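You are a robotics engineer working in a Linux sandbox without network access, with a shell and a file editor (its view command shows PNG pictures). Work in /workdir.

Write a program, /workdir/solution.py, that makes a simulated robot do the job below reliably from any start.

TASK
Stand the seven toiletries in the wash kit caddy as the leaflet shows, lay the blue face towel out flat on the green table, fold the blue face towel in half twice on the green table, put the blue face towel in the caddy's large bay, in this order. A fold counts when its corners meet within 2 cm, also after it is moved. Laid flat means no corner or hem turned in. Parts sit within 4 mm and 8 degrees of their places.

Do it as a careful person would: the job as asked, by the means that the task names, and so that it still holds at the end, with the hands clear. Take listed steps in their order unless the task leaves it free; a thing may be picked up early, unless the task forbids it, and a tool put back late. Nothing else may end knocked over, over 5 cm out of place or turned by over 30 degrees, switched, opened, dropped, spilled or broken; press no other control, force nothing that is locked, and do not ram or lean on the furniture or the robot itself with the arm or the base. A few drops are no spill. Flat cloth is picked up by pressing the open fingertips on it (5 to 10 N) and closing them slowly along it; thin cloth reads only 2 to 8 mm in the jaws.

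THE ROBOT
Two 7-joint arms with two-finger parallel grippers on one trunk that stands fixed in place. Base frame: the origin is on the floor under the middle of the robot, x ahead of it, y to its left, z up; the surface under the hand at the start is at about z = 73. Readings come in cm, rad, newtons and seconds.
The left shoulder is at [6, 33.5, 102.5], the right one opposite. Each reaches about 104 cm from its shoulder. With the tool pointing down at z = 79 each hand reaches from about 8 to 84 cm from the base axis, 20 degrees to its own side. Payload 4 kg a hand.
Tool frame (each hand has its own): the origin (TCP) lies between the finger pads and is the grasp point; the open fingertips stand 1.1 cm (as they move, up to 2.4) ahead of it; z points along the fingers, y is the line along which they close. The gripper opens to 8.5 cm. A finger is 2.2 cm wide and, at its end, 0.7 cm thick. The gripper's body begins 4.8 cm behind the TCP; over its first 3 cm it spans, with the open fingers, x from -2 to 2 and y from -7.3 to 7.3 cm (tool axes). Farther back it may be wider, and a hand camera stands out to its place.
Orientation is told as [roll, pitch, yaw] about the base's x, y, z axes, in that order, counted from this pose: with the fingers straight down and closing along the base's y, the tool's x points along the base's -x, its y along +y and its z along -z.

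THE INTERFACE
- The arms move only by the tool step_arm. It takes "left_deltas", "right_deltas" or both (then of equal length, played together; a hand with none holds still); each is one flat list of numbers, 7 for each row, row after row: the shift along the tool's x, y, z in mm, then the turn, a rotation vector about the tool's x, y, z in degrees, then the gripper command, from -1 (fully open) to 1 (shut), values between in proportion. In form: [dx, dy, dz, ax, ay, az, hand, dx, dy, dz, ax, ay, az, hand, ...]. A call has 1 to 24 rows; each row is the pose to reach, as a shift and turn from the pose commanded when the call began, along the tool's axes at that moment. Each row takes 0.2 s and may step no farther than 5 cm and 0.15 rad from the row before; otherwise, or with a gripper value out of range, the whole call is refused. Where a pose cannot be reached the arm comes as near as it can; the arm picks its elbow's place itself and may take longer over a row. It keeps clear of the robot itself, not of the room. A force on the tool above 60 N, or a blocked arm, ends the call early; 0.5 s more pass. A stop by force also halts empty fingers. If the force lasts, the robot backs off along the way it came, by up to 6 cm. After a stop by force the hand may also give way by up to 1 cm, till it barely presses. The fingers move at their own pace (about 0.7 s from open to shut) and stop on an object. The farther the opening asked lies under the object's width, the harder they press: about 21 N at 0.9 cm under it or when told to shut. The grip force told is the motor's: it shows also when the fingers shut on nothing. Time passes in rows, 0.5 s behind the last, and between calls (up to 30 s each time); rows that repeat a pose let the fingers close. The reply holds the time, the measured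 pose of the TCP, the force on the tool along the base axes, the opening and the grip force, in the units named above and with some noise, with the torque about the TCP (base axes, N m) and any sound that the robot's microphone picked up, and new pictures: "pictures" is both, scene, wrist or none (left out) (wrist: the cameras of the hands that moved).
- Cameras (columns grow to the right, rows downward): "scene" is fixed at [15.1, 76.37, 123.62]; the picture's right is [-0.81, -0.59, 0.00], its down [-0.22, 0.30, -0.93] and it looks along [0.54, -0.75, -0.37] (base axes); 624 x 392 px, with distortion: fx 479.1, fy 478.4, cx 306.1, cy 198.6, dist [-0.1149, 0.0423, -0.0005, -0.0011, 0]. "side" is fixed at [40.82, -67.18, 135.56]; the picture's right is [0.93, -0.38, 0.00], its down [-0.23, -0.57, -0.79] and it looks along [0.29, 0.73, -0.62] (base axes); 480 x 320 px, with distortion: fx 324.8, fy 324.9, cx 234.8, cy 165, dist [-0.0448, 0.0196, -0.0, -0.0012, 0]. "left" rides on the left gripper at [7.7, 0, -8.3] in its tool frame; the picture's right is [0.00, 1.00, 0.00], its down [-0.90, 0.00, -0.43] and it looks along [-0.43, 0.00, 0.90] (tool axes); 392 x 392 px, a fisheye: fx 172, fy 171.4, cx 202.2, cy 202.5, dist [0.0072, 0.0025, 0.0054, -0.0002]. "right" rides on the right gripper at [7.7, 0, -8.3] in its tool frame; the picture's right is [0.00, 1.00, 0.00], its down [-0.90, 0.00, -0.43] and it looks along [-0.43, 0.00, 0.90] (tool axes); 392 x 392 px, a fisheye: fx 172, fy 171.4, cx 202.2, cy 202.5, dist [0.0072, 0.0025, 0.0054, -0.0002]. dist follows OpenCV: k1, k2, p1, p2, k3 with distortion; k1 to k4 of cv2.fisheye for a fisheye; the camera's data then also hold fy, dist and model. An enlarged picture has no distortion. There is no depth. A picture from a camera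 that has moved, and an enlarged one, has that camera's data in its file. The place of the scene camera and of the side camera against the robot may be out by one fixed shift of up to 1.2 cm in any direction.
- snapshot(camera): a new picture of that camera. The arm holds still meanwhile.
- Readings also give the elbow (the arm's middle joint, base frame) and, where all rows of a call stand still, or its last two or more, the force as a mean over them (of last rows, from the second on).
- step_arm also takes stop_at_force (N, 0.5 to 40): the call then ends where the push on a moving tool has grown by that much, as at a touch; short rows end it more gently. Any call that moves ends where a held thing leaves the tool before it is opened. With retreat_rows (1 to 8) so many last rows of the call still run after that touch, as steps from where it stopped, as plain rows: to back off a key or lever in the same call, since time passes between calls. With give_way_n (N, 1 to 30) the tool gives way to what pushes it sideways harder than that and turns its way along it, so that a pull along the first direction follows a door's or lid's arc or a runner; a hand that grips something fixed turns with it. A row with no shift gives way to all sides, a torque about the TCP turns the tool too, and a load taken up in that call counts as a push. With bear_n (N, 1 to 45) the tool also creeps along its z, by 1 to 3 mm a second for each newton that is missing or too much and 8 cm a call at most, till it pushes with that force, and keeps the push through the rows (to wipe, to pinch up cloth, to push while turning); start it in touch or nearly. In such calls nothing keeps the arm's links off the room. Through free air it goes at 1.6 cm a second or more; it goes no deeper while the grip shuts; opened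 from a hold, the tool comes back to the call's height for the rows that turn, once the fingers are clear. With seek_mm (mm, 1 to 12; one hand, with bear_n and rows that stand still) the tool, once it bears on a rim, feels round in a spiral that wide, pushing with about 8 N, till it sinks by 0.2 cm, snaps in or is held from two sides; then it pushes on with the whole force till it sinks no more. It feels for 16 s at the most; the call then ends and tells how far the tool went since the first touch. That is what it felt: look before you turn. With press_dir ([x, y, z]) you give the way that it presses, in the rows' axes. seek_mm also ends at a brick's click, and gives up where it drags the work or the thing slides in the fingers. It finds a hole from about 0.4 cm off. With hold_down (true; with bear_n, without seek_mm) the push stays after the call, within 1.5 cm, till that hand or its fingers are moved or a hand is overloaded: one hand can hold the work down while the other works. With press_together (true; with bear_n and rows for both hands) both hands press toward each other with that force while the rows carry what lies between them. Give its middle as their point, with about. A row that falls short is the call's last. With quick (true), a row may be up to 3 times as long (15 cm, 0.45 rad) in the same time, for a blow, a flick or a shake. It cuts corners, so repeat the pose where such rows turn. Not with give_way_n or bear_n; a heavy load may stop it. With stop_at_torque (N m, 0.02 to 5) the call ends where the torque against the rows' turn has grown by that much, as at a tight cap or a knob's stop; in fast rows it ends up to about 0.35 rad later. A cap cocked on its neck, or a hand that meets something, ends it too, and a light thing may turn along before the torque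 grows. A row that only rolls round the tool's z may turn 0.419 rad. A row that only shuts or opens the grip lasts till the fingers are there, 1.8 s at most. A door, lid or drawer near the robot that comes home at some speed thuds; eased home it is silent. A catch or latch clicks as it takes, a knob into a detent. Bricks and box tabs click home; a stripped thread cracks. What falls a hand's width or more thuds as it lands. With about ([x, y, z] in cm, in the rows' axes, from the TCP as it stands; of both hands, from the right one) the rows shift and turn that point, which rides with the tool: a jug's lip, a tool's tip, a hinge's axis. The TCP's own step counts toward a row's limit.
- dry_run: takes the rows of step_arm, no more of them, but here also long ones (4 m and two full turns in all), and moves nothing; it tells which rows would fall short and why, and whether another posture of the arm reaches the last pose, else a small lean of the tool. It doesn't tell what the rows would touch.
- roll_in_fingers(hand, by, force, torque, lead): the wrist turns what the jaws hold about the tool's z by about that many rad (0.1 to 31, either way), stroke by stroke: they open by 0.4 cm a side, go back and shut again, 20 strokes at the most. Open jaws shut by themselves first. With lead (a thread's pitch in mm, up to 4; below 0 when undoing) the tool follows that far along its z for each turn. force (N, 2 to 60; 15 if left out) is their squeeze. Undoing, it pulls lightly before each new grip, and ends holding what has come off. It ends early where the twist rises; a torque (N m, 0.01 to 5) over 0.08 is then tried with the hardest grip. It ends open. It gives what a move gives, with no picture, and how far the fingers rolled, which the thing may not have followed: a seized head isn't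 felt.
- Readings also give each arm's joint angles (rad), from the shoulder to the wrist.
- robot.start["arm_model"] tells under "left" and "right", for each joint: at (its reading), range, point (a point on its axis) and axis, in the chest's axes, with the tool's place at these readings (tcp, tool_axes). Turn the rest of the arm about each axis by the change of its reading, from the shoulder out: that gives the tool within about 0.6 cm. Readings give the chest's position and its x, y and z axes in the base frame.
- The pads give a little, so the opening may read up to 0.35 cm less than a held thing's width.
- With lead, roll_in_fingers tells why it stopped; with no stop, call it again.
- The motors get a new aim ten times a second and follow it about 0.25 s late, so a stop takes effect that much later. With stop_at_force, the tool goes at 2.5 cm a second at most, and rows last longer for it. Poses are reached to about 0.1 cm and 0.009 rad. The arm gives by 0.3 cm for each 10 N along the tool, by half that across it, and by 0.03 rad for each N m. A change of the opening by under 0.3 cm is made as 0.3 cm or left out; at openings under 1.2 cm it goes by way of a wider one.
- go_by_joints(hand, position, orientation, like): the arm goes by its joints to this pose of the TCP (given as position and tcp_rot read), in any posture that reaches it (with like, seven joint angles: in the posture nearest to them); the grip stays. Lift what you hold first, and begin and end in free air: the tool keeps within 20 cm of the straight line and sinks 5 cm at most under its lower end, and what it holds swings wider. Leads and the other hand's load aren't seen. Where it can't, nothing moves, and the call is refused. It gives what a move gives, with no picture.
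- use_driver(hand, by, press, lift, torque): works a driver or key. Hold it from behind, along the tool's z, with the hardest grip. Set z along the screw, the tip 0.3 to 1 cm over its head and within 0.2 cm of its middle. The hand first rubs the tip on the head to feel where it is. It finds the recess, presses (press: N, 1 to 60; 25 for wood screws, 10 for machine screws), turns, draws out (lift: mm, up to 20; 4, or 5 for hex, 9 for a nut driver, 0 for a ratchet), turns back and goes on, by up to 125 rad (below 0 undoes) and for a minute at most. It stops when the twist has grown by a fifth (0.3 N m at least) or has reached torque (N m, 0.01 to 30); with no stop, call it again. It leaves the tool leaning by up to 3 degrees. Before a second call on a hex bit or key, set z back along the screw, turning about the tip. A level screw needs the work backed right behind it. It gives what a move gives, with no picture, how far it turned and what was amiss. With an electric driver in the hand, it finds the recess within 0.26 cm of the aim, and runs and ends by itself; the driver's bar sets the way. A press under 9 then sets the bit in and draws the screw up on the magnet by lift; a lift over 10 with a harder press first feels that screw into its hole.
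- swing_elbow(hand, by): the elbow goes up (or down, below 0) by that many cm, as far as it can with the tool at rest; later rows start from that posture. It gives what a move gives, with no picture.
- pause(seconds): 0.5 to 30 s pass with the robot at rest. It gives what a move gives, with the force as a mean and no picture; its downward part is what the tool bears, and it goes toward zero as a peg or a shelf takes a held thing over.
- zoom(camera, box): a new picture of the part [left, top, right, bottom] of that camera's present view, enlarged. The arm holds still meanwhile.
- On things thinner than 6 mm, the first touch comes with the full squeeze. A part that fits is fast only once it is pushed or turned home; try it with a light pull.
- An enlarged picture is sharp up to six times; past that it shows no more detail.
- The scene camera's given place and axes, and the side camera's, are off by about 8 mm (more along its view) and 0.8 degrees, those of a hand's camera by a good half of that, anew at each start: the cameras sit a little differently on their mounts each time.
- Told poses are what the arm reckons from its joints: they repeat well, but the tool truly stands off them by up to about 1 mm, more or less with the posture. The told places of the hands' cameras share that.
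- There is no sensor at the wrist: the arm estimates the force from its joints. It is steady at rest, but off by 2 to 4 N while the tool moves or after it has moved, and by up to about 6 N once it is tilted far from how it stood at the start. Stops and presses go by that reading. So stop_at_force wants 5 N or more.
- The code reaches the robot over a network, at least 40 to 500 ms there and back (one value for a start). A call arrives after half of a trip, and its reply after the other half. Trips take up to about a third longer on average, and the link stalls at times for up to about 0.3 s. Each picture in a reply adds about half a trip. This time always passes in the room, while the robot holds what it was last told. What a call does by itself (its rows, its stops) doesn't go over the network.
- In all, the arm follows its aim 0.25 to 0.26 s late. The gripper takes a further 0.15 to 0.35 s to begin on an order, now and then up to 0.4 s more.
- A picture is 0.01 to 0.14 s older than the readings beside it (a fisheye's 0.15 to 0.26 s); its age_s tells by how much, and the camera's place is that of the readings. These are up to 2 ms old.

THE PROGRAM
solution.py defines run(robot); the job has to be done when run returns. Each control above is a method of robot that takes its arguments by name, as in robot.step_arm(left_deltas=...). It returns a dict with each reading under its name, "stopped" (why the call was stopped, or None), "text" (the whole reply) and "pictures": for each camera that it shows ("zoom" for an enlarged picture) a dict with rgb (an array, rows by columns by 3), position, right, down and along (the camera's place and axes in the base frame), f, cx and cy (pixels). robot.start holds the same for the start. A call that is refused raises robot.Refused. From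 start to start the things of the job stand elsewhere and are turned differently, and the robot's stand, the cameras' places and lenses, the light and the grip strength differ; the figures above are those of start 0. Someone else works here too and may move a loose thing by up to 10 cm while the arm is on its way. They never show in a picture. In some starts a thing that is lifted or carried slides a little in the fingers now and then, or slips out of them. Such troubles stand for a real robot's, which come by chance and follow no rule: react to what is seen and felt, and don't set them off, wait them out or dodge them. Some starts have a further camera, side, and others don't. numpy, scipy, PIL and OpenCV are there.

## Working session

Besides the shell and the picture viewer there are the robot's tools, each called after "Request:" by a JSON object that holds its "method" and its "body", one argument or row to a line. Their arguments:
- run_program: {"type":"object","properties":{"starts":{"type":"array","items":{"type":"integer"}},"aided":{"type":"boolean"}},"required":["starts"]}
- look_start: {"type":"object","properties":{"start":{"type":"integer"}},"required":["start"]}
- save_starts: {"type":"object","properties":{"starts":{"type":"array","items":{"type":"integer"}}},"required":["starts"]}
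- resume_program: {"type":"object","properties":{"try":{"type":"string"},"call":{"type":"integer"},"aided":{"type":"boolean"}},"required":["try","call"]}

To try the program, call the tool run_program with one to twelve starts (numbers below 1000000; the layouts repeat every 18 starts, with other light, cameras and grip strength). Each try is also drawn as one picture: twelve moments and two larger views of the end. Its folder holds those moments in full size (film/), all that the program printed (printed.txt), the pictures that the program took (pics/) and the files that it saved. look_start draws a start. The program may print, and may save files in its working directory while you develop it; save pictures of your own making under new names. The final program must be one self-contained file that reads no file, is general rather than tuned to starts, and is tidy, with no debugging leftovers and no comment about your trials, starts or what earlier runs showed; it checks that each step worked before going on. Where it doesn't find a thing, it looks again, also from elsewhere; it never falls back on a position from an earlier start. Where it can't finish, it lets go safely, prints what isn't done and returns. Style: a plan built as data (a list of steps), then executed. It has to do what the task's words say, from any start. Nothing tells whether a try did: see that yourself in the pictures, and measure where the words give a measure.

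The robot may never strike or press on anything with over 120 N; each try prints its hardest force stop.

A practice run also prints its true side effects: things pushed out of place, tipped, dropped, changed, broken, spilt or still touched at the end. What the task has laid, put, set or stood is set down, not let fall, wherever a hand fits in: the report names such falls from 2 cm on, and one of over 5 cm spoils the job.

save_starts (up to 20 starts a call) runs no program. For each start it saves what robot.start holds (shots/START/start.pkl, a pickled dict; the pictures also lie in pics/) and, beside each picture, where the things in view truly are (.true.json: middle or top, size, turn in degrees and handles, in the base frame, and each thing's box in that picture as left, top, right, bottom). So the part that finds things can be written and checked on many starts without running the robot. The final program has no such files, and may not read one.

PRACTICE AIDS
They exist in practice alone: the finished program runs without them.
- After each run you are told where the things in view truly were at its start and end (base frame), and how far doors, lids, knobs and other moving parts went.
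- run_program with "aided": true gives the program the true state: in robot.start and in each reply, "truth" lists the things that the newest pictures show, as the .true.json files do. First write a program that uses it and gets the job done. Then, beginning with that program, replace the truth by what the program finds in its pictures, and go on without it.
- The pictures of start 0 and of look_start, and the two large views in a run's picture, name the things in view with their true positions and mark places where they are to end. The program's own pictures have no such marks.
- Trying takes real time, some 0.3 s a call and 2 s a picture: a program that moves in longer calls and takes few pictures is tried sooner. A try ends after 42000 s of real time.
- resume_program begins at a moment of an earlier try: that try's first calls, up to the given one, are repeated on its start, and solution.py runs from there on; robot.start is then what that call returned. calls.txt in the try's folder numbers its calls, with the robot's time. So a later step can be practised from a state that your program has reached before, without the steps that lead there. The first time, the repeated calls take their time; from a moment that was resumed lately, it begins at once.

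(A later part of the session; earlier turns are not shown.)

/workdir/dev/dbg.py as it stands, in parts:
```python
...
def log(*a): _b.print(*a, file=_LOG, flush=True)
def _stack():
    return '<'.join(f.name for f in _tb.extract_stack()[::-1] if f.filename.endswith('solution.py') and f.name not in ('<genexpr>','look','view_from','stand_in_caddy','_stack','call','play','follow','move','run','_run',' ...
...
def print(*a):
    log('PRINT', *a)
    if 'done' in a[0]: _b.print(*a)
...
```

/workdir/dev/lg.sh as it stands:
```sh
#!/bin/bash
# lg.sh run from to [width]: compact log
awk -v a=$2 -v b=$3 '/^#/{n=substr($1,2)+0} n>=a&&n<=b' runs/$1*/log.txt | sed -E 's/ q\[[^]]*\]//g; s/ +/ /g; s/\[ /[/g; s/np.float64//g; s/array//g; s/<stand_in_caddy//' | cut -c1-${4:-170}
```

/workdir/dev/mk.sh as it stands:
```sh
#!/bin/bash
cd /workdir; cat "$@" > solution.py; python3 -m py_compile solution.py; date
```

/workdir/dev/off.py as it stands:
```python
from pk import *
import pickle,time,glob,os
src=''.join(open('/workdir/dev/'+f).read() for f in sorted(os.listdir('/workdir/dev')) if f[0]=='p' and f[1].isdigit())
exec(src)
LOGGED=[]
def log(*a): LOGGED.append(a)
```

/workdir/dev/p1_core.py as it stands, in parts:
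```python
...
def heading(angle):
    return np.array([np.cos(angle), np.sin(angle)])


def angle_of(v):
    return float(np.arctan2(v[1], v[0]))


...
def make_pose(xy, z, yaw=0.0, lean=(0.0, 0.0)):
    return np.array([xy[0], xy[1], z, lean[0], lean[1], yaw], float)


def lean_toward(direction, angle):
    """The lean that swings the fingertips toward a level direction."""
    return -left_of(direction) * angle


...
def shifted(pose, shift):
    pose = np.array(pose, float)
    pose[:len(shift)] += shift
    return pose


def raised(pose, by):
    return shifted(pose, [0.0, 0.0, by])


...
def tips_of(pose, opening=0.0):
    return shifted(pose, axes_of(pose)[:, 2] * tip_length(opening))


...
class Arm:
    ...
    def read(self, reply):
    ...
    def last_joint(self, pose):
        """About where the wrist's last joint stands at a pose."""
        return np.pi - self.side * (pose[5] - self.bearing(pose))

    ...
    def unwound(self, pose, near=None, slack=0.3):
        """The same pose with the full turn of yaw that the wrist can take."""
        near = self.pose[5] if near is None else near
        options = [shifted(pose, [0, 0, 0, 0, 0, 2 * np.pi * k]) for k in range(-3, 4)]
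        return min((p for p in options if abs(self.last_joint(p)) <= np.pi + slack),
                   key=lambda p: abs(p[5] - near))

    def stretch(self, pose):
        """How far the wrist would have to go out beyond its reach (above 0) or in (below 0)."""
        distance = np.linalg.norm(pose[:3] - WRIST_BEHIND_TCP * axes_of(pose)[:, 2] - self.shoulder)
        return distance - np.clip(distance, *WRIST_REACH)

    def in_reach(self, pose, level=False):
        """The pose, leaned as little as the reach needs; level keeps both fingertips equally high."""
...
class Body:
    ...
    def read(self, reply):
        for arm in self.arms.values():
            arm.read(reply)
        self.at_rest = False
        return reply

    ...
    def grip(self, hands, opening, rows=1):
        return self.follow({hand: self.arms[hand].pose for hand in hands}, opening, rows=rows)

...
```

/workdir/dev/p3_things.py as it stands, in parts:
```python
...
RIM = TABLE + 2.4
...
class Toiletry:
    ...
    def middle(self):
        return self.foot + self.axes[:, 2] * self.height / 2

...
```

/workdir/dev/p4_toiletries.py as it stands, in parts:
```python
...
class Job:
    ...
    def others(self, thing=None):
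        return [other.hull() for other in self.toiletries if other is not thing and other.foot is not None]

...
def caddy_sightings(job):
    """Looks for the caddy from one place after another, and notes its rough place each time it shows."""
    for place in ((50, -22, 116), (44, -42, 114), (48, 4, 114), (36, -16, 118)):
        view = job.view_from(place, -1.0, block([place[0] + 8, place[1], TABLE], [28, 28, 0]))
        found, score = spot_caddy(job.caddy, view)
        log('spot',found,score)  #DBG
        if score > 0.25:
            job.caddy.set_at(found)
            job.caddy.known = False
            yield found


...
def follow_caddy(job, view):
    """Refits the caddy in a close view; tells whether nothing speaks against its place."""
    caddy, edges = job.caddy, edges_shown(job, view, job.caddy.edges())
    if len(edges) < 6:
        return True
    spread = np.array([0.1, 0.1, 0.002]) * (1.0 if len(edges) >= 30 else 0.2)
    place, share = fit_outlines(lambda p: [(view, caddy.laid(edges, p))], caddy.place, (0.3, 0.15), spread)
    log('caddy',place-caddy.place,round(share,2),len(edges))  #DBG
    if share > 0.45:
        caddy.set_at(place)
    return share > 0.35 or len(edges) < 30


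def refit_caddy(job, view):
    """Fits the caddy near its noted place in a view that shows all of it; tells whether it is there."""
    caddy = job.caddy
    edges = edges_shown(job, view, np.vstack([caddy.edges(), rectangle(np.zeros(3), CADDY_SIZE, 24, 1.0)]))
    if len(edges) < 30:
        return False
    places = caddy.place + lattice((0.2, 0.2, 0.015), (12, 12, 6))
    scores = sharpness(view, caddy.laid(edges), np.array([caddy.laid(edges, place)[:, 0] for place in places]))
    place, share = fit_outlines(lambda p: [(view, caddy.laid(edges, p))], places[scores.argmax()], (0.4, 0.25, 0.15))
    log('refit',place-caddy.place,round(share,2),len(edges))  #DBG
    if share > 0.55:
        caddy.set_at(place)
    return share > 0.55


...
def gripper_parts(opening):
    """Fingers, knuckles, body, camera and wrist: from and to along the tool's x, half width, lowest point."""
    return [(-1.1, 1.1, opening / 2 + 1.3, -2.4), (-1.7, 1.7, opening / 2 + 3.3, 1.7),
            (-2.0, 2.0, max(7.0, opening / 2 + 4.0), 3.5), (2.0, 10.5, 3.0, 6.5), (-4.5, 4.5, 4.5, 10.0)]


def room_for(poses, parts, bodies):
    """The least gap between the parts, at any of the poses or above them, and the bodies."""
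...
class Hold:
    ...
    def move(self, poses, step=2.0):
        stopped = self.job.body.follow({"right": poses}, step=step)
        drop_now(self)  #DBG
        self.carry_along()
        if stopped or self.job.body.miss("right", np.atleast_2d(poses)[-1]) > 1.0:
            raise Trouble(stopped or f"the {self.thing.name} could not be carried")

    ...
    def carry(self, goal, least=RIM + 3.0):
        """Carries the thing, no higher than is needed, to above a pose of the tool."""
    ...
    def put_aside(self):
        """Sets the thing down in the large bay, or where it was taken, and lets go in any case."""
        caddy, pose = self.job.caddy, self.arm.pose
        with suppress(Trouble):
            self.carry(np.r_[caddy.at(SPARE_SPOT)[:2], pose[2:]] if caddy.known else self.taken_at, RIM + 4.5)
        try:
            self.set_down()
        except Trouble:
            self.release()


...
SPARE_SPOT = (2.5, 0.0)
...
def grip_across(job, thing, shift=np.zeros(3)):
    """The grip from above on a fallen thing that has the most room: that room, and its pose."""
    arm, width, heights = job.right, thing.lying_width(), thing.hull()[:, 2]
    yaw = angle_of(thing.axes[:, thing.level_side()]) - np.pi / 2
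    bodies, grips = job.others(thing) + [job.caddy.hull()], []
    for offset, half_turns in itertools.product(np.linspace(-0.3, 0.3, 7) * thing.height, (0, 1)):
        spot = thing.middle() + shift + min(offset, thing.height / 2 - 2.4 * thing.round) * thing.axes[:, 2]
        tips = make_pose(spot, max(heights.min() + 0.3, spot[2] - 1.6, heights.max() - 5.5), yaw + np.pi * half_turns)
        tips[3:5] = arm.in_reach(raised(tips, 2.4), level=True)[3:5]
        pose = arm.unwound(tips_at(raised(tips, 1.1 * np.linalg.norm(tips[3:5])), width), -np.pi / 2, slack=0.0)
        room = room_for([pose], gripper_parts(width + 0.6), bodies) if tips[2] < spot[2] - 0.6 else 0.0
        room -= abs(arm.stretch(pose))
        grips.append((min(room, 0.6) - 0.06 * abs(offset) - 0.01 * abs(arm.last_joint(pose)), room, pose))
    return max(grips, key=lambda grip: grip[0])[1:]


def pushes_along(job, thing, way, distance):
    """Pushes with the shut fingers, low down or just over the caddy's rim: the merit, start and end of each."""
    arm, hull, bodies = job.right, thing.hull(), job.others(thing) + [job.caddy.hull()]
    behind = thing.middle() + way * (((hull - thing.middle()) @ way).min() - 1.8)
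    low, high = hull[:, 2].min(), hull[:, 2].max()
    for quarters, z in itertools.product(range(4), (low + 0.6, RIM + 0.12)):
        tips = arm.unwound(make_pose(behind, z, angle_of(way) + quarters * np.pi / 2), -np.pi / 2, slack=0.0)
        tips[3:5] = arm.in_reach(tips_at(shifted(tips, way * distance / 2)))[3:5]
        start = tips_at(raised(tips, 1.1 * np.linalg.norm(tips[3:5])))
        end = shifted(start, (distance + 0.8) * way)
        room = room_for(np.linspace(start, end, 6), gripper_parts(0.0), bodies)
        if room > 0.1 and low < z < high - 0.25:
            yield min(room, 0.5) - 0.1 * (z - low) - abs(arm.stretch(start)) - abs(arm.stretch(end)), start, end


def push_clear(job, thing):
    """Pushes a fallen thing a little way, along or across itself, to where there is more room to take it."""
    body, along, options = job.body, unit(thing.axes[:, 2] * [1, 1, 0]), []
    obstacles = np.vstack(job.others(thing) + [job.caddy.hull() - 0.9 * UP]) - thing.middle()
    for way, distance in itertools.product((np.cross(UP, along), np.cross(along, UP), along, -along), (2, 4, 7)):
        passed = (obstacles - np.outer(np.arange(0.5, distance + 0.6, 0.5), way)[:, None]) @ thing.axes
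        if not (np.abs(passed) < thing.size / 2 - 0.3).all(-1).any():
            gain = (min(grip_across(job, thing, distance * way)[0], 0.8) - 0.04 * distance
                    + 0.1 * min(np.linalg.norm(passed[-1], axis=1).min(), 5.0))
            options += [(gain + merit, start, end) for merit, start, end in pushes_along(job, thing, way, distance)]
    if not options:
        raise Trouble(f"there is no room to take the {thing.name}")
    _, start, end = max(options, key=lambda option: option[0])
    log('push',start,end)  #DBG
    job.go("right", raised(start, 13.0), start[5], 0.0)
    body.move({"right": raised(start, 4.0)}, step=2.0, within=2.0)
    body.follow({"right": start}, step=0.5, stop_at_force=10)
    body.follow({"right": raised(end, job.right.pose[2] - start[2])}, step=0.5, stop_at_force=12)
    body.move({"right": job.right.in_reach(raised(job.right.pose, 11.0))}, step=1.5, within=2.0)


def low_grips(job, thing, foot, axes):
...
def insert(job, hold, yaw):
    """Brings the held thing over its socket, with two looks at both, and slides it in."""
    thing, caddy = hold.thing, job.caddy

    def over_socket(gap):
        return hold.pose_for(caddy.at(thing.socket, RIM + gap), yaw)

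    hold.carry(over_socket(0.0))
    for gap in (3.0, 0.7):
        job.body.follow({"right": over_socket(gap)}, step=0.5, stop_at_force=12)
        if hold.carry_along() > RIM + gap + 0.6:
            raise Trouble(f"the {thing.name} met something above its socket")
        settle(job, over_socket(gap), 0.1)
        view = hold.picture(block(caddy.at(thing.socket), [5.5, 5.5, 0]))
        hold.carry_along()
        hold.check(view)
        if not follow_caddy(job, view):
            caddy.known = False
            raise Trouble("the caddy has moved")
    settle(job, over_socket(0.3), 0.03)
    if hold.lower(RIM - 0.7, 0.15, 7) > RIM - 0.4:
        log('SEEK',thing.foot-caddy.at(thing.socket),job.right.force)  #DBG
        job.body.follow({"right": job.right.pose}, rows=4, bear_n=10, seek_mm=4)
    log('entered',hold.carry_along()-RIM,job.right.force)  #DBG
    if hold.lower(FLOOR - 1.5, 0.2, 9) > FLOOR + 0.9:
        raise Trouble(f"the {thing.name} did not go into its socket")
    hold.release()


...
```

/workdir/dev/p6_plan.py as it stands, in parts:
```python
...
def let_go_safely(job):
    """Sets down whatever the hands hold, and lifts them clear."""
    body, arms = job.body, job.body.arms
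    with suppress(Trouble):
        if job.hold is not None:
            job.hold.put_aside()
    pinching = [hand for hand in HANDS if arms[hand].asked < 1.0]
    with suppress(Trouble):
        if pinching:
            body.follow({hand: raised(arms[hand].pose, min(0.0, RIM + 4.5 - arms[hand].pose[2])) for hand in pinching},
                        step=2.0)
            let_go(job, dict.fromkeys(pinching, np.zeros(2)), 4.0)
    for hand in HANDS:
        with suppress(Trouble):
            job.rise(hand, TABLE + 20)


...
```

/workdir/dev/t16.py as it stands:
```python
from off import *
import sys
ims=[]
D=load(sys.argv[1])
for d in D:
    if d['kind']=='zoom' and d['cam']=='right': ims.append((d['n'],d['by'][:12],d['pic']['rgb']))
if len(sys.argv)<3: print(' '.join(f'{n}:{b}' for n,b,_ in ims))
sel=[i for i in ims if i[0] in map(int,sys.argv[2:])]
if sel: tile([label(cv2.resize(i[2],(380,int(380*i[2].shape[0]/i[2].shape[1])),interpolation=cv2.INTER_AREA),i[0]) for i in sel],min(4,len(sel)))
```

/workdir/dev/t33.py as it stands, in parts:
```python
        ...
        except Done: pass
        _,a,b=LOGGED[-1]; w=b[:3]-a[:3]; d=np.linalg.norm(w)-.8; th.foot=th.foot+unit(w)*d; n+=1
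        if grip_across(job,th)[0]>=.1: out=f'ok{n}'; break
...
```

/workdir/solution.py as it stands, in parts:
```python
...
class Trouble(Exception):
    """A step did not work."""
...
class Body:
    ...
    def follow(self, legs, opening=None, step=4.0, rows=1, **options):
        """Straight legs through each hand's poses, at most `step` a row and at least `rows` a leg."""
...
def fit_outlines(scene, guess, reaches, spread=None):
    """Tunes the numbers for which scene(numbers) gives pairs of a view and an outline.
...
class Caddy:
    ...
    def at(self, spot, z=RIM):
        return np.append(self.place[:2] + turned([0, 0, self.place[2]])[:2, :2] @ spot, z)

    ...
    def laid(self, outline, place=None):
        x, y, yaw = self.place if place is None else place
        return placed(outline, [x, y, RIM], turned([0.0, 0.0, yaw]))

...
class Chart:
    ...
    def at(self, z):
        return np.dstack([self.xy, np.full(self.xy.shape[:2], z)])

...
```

```bash
cd /workdir/dev && python3 - <<'EOF'
s=open('p4_toiletries.py').read()
def rep(a,b):
    global s
    assert s.count(a)==1,(a,s.count(a)); s=s.replace(a,b)
rep('''    for offset, half_turns in itertools.product(np.linspace(-0.3, 0.3, 7) * thing.height, (0, 1)):
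        spot = thing.middle() + shift + min(offset, thing.height / 2 - 2.4 * thing.round) * thing.axes[:, 2]
        tips = make_pose(spot, max(heights.min() + 0.3, spot[2] - 1.6, heights.max() - 5.5), yaw + np.pi * half_turns)
''','''    for offset, half_turns, lean in itertools.product(np.linspace(-0.3, 0.3, 7) * thing.height, (0, 1), (0, -0.4, 0.4)):
        spot = thing.middle() + shift + min(offset, thing.height / 2 - 2.4 * thing.round) * thing.axes[:, 2]
        tips = make_pose(spot, max(heights.min() + 0.3, spot[2] - 1.6, heights.max() - 5.5), yaw + np.pi * half_turns,
                         lean_toward(heading(yaw), lean))
''')
rep('''        room = room_for([pose], gripper_parts(width + 0.6), bodies) if tips[2] < spot[2] - 0.6 else 0.0
        room -= abs(arm.stretch(pose))
        grips.append((min(room, 0.6) - 0.06 * abs(offset) - 0.01 * abs(arm.last_joint(pose)), room, pose))
''','''        room = room_for([pose], gripper_parts(width + 0.6), bodies) if tips[2] < spot[2] - 0.6 else 0.0
        awkward = 0.04 * abs(offset) + 0.3 * abs(lean) + 0.01 * abs(arm.last_joint(pose)) + abs(arm.stretch(pose))
        grips.append((min(room, 0.6) - awkward + (room > 0.1), room, pose))
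''')
rep('''    behind = thing.middle() + way * (((hull - thing.middle()) @ way).min() - 1.8)''','''    behind = thing.middle() + way * (((hull - thing.middle()) @ way).min() - 1.9)''')
rep('''    for quarters, z in itertools.product(range(4), (low + 0.6, RIM + 0.12)):
        tips = arm.unwound(make_pose(behind, z, angle_of(way) + quarters * np.pi / 2), -np.pi / 2, slack=0.0)
''','''    for turn, z, lean in itertools.product(np.arange(12) * np.pi / 6, (low + 0.6, RIM + 0.12), (0.0, -0.25, 0.3)):
        tips = make_pose(behind, z, angle_of(way) + turn, lean_toward(way[:2], lean))
        tips = arm.unwound(tips, -np.pi / 2, slack=0.0)
''')
rep('''        room = room_for(np.linspace(start, end, 6), gripper_parts(0.0), bodies)
        if room > 0.1 and low < z < high - 0.25:
            yield min(room, 0.5) - 0.1 * (z - low) - abs(arm.stretch(start)) - abs(arm.stretch(end)), start, end
''','''        room = room_for(np.linspace(start, end, 4), gripper_parts(0.0), bodies)
        if room > 0.1 and low < tips_of(start)[2] - 0.3 * abs(lean) < high - 0.25:
            awkward = 0.1 * (z - low + abs(np.sin(2 * turn))) + 0.5 * abs(lean) + abs(arm.stretch(end))
            yield min(room, 0.5) - awkward, start, end
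''')
rep("        end = shifted(start, (distance + 0.8) * way)","        end = shifted(start, (distance + 0.9) * way)")
open('p4_toiletries.py','w').write(s)
EOF
sed -i 's/np.linalg.norm(w)-.8/np.linalg.norm(w)-.9/' t33.py; time timeout 570 python3 t33.py
```

```text
[((np.str_('bay'), 'no push'), 1), ((np.str_('bay'), 'ok1'), 31), ((np.str_('bay'), 'stuck'), 3), ((np.str_('deck'), 'never tight'), 5), ((np.str_('deck'), 'no push'), 2), ((np.str_('deck'), 'ok1'), 4), ((np.str_('front'), 'no push'), 1), ((np.str_('front'), 'ok1'), 46), ((np.str_('front'), 'ok3'), 1), ((np.str_('side'), 'ok1'), 23), ((np.str_('side'), 'ok2'), 2), ((np.str_('side'), 'stuck'), 1)]
(np.str_('bay'), 'stuck', 'lotion bottle', np.int64(3), array([-1.4, -1.7]), 96, 0)
(np.str_('bay'), 'no push', 'talc box', np.int64(5), array([0.4, 3.3]), -100, 0)
(np.str_('deck'), 'no push', 'talc box', np.int64(5), array([-10.1,  -0.1]), -91, 1)
(np.str_('side'), 'stuck', 'lotion bottle', np.int64(3), array([ 6.2, 11.4]), -8, 0)
(np.str_('bay'), 'stuck', 'mouthwash bottle', np.int64(2), array([-1.2,  4.6]), 274, 0)
(np.str_('deck'), 'no push', 'soap box', np.int64(4), array([-12.,   6.]), 128, 0)
(np.str_('front'), 'no push', 'lotion bottle', np.int64(3), array([-16. ,  -4.3]), 104, 0)
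(np.str_('bay'), 'stuck', 'toothpaste box', np.int64(6), array([-0.4, -3.8]), -83, 0)
real	3m33.350s
user	3m32.888s
sys	0m0.207s
```

```bash
cd /workdir/dev && python3 - <<'EOF'
s=open('p4_toiletries.py').read()
def rep(a,b):
    global s
    assert s.count(a)==1,(a,s.count(a)); s=s.replace(a,b)
rep('''    body.move({"right": job.right.in_reach(raised(job.right.pose, 11.0))}, step=1.5, within=2.0)
''','''    body.move({"right": job.right.in_reach(raised(job.right.pose, 11.0))}, step=1.5, within=2.0)
    body.grip(["right"], 4.0)
''')
open('p4_toiletries.py','w').write(s)
s=open('p6_plan.py').read()
rep("if arms[hand].asked < 1.0]","if arms[hand].asked < 1.0 and job.towel is not None]")
open('p6_plan.py','w').write(s)
EOF
cd ..; dev/lg.sh 016_start248 236 263 170 | grep -vE "^#[0-9]+ [0-9]+s (zoom|step rise<|go_b)"; dev/lg.sh 016_start248 296 314 170 | grep -vE "^#[0-9]+ [0-9]+s (zoom|step rise<|go_b)"; grep -c SEEK runs/01[3-6]*/log.txt | grep -v ":0"; grep -h -E "^(SEEK)" runs/01[56]*/log.txt
```

```text
#238 415s step go<pick<attempt<execute R[39.74 -19.21 92.03][0 0 108] F[2 0 2] w4.52 g0
#239 416s step go<look_down_on<pick<attempt<execute R[39.84 -19.31 92.07][0 0 108] F[2 1 2] w4.52 g0
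fit_standing toothpaste box [42.17 -26.62 1.9 ] 1.0
colours 1.0 1.0
grip toothpaste box ((1.0592466411298018), ([42.17, -26.62, 80.8 , 0. , 0. , -4.38]), (2.4), (-4.609167653166621))
#242 419s step pick<attempt<execute R[42.15 -26.59 86.69][0 0 109] F[0 0 1] w3.44 g0
still 0.97 0.0
#245 424s step take<pick<attempt<execute R[42.17 -26.68 80.77][0 0 109] F[1 0 1] w3.44 g0
#246 425s step settle<take<pick<attempt<execute R[42.12 -26.62 80.83][0 0 109] F[2 0 1] w3.44 g0
#247 428s step grip<take<pick<attempt<execute R[42.14 -26.64 80.82][0 0 109] F[2 -1 1] w2.36 g20
gripped [-0.05 0.02 7.82] True
edges 0.08999999999999964 0.69
SLID [-0.05 0.02 7.91]
carry 81.6 [46.23 -29.98]
#250 433s step carry<insert<attempt<execute R[50.23 -33.26 89.59][0 0 96] F[0 1 0] w2.36 g20
#251 435s step insert<attempt<execute R[50.31 -33.36 86.25][0 0 96] F[0 1 2] w2.36 g19
edges 0.5999999999999992 0.65
SLID [-0.05 0.02 8.51]
caddy [-0.02 -0.3 -0. ] 0.84 19
#254 438s step insert<attempt<execute R[50.26 -33.67 84.59][0 0 96] F[0 1 1] w2.36 g19
edges -0.03000000000000025 0.68
SLID [-0.05 0.02 8.48]
caddy [0.02 0. 0. ] 0.75 8
#257 441s step settle<insert<attempt<execute R[50.32 -33.55 84.16][0 0 96] F[0 1 1] w2.36 g19
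#258 442s step settle<insert<attempt<execute R[50.31 -33.56 84.18][0 1 96] F[0 0 0] w2.36 g19
#259 444s step lower<insert<attempt<execute R[50.3 -33.59 83.91][0 1 96] F[0 1 1] w2.36 g19 STOP stopped in row 6 (right hand): the force on the tool changed by as much a
SEEK [-0.05 -0.04 0.03] [0.2 0.6 1.2]
#260 461s step insert<attempt<execute R[50.12 -33.63 83.64][0 0 96] F[2 0 9] w2.36 g20
entered -0.24687090334434458 [2. 0.4 9.2]
#261 463s step lower<insert<attempt<execute R[50.16 -33.52 83.53][0 0 96] F[0 0 1] w2.36 g20 STOP stopped in row 4 (right hand): the force on the tool changed by as much 
PRINT stand the toothpaste box in the caddy: the toothpaste box did not go into its socket
carry 83.2 [57.48 -32.5 ]
#262 466s step carry<put_aside<let_go_safely<attempt<execute R[64.86 -31.46 91.69][0 0 96] F[1 1 0] w2.36 g20
#263 472s step lower<set_down<put_aside<let_go_safely<attempt<execute R[64.84 -31.47 84.62][0 0 96] F[1 2 2] w2.36 g19
#296 533s step grip<take<pick<attempt<execute R[64.94 -32.3 81.19][0 0 96] F[1 2 2] w2.36 g19
gripped [-0.01 -0.02 7.79] True
edges -2.7755575615628914e-16 0.7
SLID [-0.01 -0.02 7.79]
carry 83.2 [57.62 -32.94]
#299 538s step carry<insert<attempt<execute R[50.29 -33.64 91. ][0 0 96] F[1 0 0] w2.36 g20
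#300 541s step insert<attempt<execute R[50.26 -33.52 86.14][0 0 96] F[1 2 2] w2.36 g20
edges 0.32999999999999946 0.67
SLID [-0.01 -0.02 8.12]
caddy [-0.03 0.08 -0. ] 0.81 21
#303 544s step insert<attempt<execute R[50.26 -33.51 84.2 ][0 0 96] F[1 1 1] w2.36 g19
edges 0.029999999999999694 0.72
SLID [-0.01 -0.02 8.15]
caddy [0. 0. -0.] 0.75 8
#306 547s step settle<insert<attempt<execute R[50.27 -33.54 83.8 ][0 0 96] F[0 1 0] w2.36 g20
#307 548s step settle<insert<attempt<execute R[50.28 -33.54 83.84][0 0 96] F[0 1 0] w2.36 g19
#308 549s step settle<insert<attempt<execute R[50.27 -33.38 83.83][0 0 96] F[0 0 0] w2.36 g19
#309 550s step settle<insert<attempt<execute R[50.29 -33.51 83.94][0 0 96] F[0 2 0] w2.36 g20
#310 552s step lower<insert<attempt<execute R[50.32 -33.56 83.51][0 0 96] F[0 1 2] w2.36 g19 STOP stopped in row 6 (right hand): the force on the tool changed by as much 
SEEK [0.05 -0.06 -0.04] [0. 1.4 1.8]
#311 559s step insert<attempt<execute R[50.21 -33.27 81.49][-1 -1 96] F[0 0 2] w2.36 g19 STOP stopped in row 4 (right hand): it sank and bears again, or is held from two 
entered -2.0875866018800053 [0.4 -0.3 1.6]
#312 560s step lower<insert<attempt<execute R[50.23 -33.26 81.49][-1 0 96] F[1 0 1] w2.36 g20 STOP stopped in row 4 (right hand): the force on the tool changed by as much
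#313 562s step grip<release<insert<attempt<execute R[50.24 -33.27 81.49][-1 0 96] F[1 0 1] w3.16 g0
#314 564s step release<insert<attempt<execute R[50.2 -33.31 88.02][-1 -1 96] F[2 0 -1] w3.16 g0
runs/014_start222/log.txt:1
runs/016_start248/log.txt:2
SEEK [-0.05 -0.04  0.03] [0.2 0.6 1.2]
SEEK [ 0.05 -0.06 -0.04] [0.  1.4 1.8]
```

```bash
cd /workdir && grep -h "^caddy \[" runs/01[56]*/log.txt | tr -d '[]' | python3 -c "
import sys,numpy as np
A=np.array([[float(x) for x in l.split()[1:]] for l in sys.stdin]); m=np.hypot(A[:,0],A[:,1])
for lo,hi in ((0,15),(15,30),(30,45),(45,70),(70,999)):
    s=(A[:,4]>=lo)&(A[:,4]<hi)
    if s.any(): print(lo,hi,s.sum(),np.percentile(m[s],[50,90,97,100]).round(2),'share',np.percentile(A[s,3],[0,10,50]).round(2))
"; grep -h -E "^edges" runs/01[56]*/log.txt | awk '{printf "%.2f/%s ",$2,$3}'; echo; grep -h "^grip toothpaste" runs/01[56]*/log.txt | grep -c "(2.4)"; grep -h "^grip toothpaste" runs/01[56]*/log.txt | wc -l; cd dev; python3 t16.py 016_start248 249 253 256 302
```

```text
0 15 6 [0.   0.03 0.04 0.04] share [0.75 0.75 0.8 ]
15 30 15 [0.02 0.07 0.21 0.3 ] share [0.81 0.89 1.  ]
30 45 40 [0.14 1.44 1.55 1.6 ] share [0.   0.22 0.91]
45 70 83 [0.02 0.07 0.26 1.06] share [0.28 0.95 1.  ]
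70 999 194 [0.02 0.04 0.06 1.09] share [0.25 0.92 0.94]
0.03/0.52 -0.03/0.6 -0.00/0.66 0.06/0.72 -0.03/0.72 -0.03/0.74 0.09/0.69 0.60/0.65 -0.03/0.68 -0.00/0.7 0.33/0.67 0.03/0.72 -0.00/0.72 -0.00/0.72 -0.03/0.76 
8
45
```

View /workdir/dev/a.png

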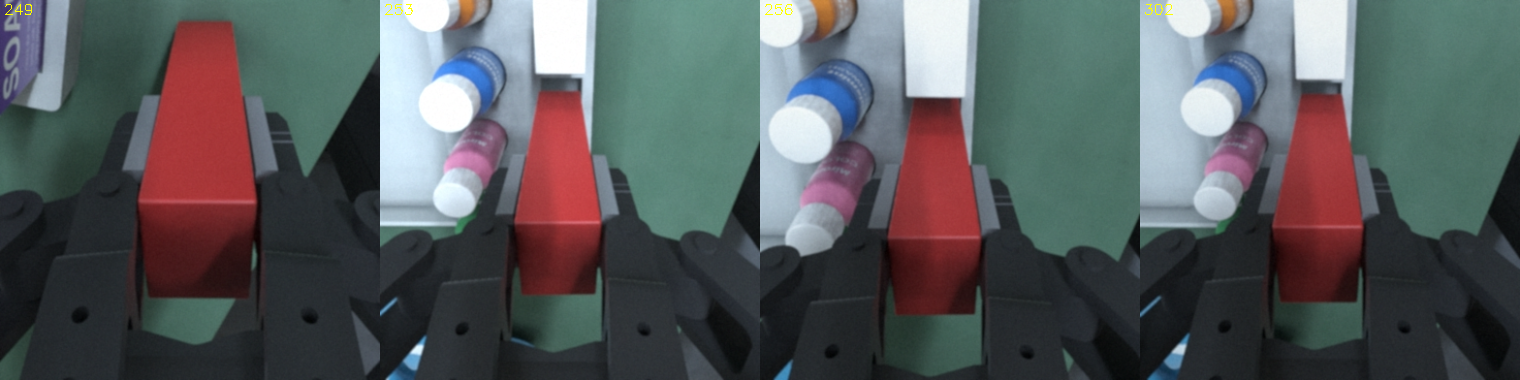

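```bash
cd /workdir/dev && python3 - <<'EOF'
s=open('p4_toiletries.py').read()
def rep(a,b):
    global s
    assert s.count(a)==1,(a,s.count(a)); s=s.replace(a,b)
rep('''    if len(edges) < 6:
        return True
    spread = np.array([0.1, 0.1, 0.002]) * (1.0 if len(edges) >= 30 else 0.2)
    place, share = fit_outlines(lambda p: [(view, caddy.laid(edges, p))], caddy.place, (0.3, 0.15), spread)
''','''    if len(edges) < 30:
        return True
    place, share = fit_outlines(lambda p: [(view, caddy.laid(edges, p))], caddy.place, (0.3, 0.15), (0.1, 0.1, 0.002))
''')
rep("    return share > 0.35 or len(edges) < 30\n","    return share > 0.35\n")
rep('''        raise Trouble(f"the {thing.name} did not go into its socket")''','''        caddy.known = False
        raise Trouble(f"the {thing.name} did not go into its socket")''')
rep('''        caddy, pose = self.job.caddy, self.arm.pose
        with suppress(Trouble):
            self.carry(np.r_[caddy.at(SPARE_SPOT)[:2], pose[2:]] if caddy.known else self.taken_at, RIM + 4.5)
''','''        caddy, pose = self.job.caddy, self.arm.pose
        with suppress(Trouble):
            self.carry(np.r_[caddy.at(SPARE_SPOT)[:2], pose[2:]] if caddy.known else self.taken_at, RIM + 4.5)
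''')
open('p4_toiletries.py','w').write(s)
EOF
cat > e10.py <<'EOF'

_DROPS=None
_plan=make_plan
def make_plan(job): return _plan(job)[:9]
def drop_now(hold):
    global _DROPS
    job=hold.job; body,arm=job.body,job.right
    if _DROPS is None:
        rng=np.random.default_rng(_K); _DROPS={job.toiletries[i].name:(w,rng.uniform(-1,1,3)) for i,w in zip(rng.choice(7,3,replace=False),rng.choice(['front','home','deck','side'],3,p=[.3,.35,.2,.15]))}
    if hold.thing.name not in _DROPS or 'carry<insert' not in _stack(): return
    where,r=_DROPS.pop(hold.thing.name); log('INJECT',hold.thing.name,where)
    own=job.caddy.own(hold.taken_at[:2])
    spot={'front':(-17.5+r[0],8*r[1]),'side':(-2+3*r[0],-np.sign(r[1]+.5)*(9.6+2*r[2])),'home':own+.15*(np.array(hold.thing.socket)-own)}.get(where)
    if spot is not None:
        if any(np.linalg.norm(o[:,:2]-job.caddy.at(spot)[:2],axis=1).min()<4 for o in job.others(hold.thing)): spot=own
        hold.carry(np.r_[job.caddy.at(spot)[:2],arm.pose[2:]]); body.follow({'right':raised(arm.pose,-1.5)})
    else: body.follow({'right':shifted(arm.pose,[1.5*r[0],1.5*r[1],0])})
    body.follow({'right':shifted(arm.pose,[0,0,0,*lean_toward(heading(r[2]*np.pi),0.4 if spot is not None else 0.1)])})
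    body.grip(['right'],hold.width+1.5,3); body.follow({'right':raised(arm.pose,6.0)}); body.grip(['right'],hold.width-.6,3)
EOF
cd .. && dev/mk.sh dev/p[1-6]_*.py dev/e10.py dev/dbg.py && python3 dev/lint.py solution.py
```

```text
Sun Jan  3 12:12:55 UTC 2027
undefined self in top
```

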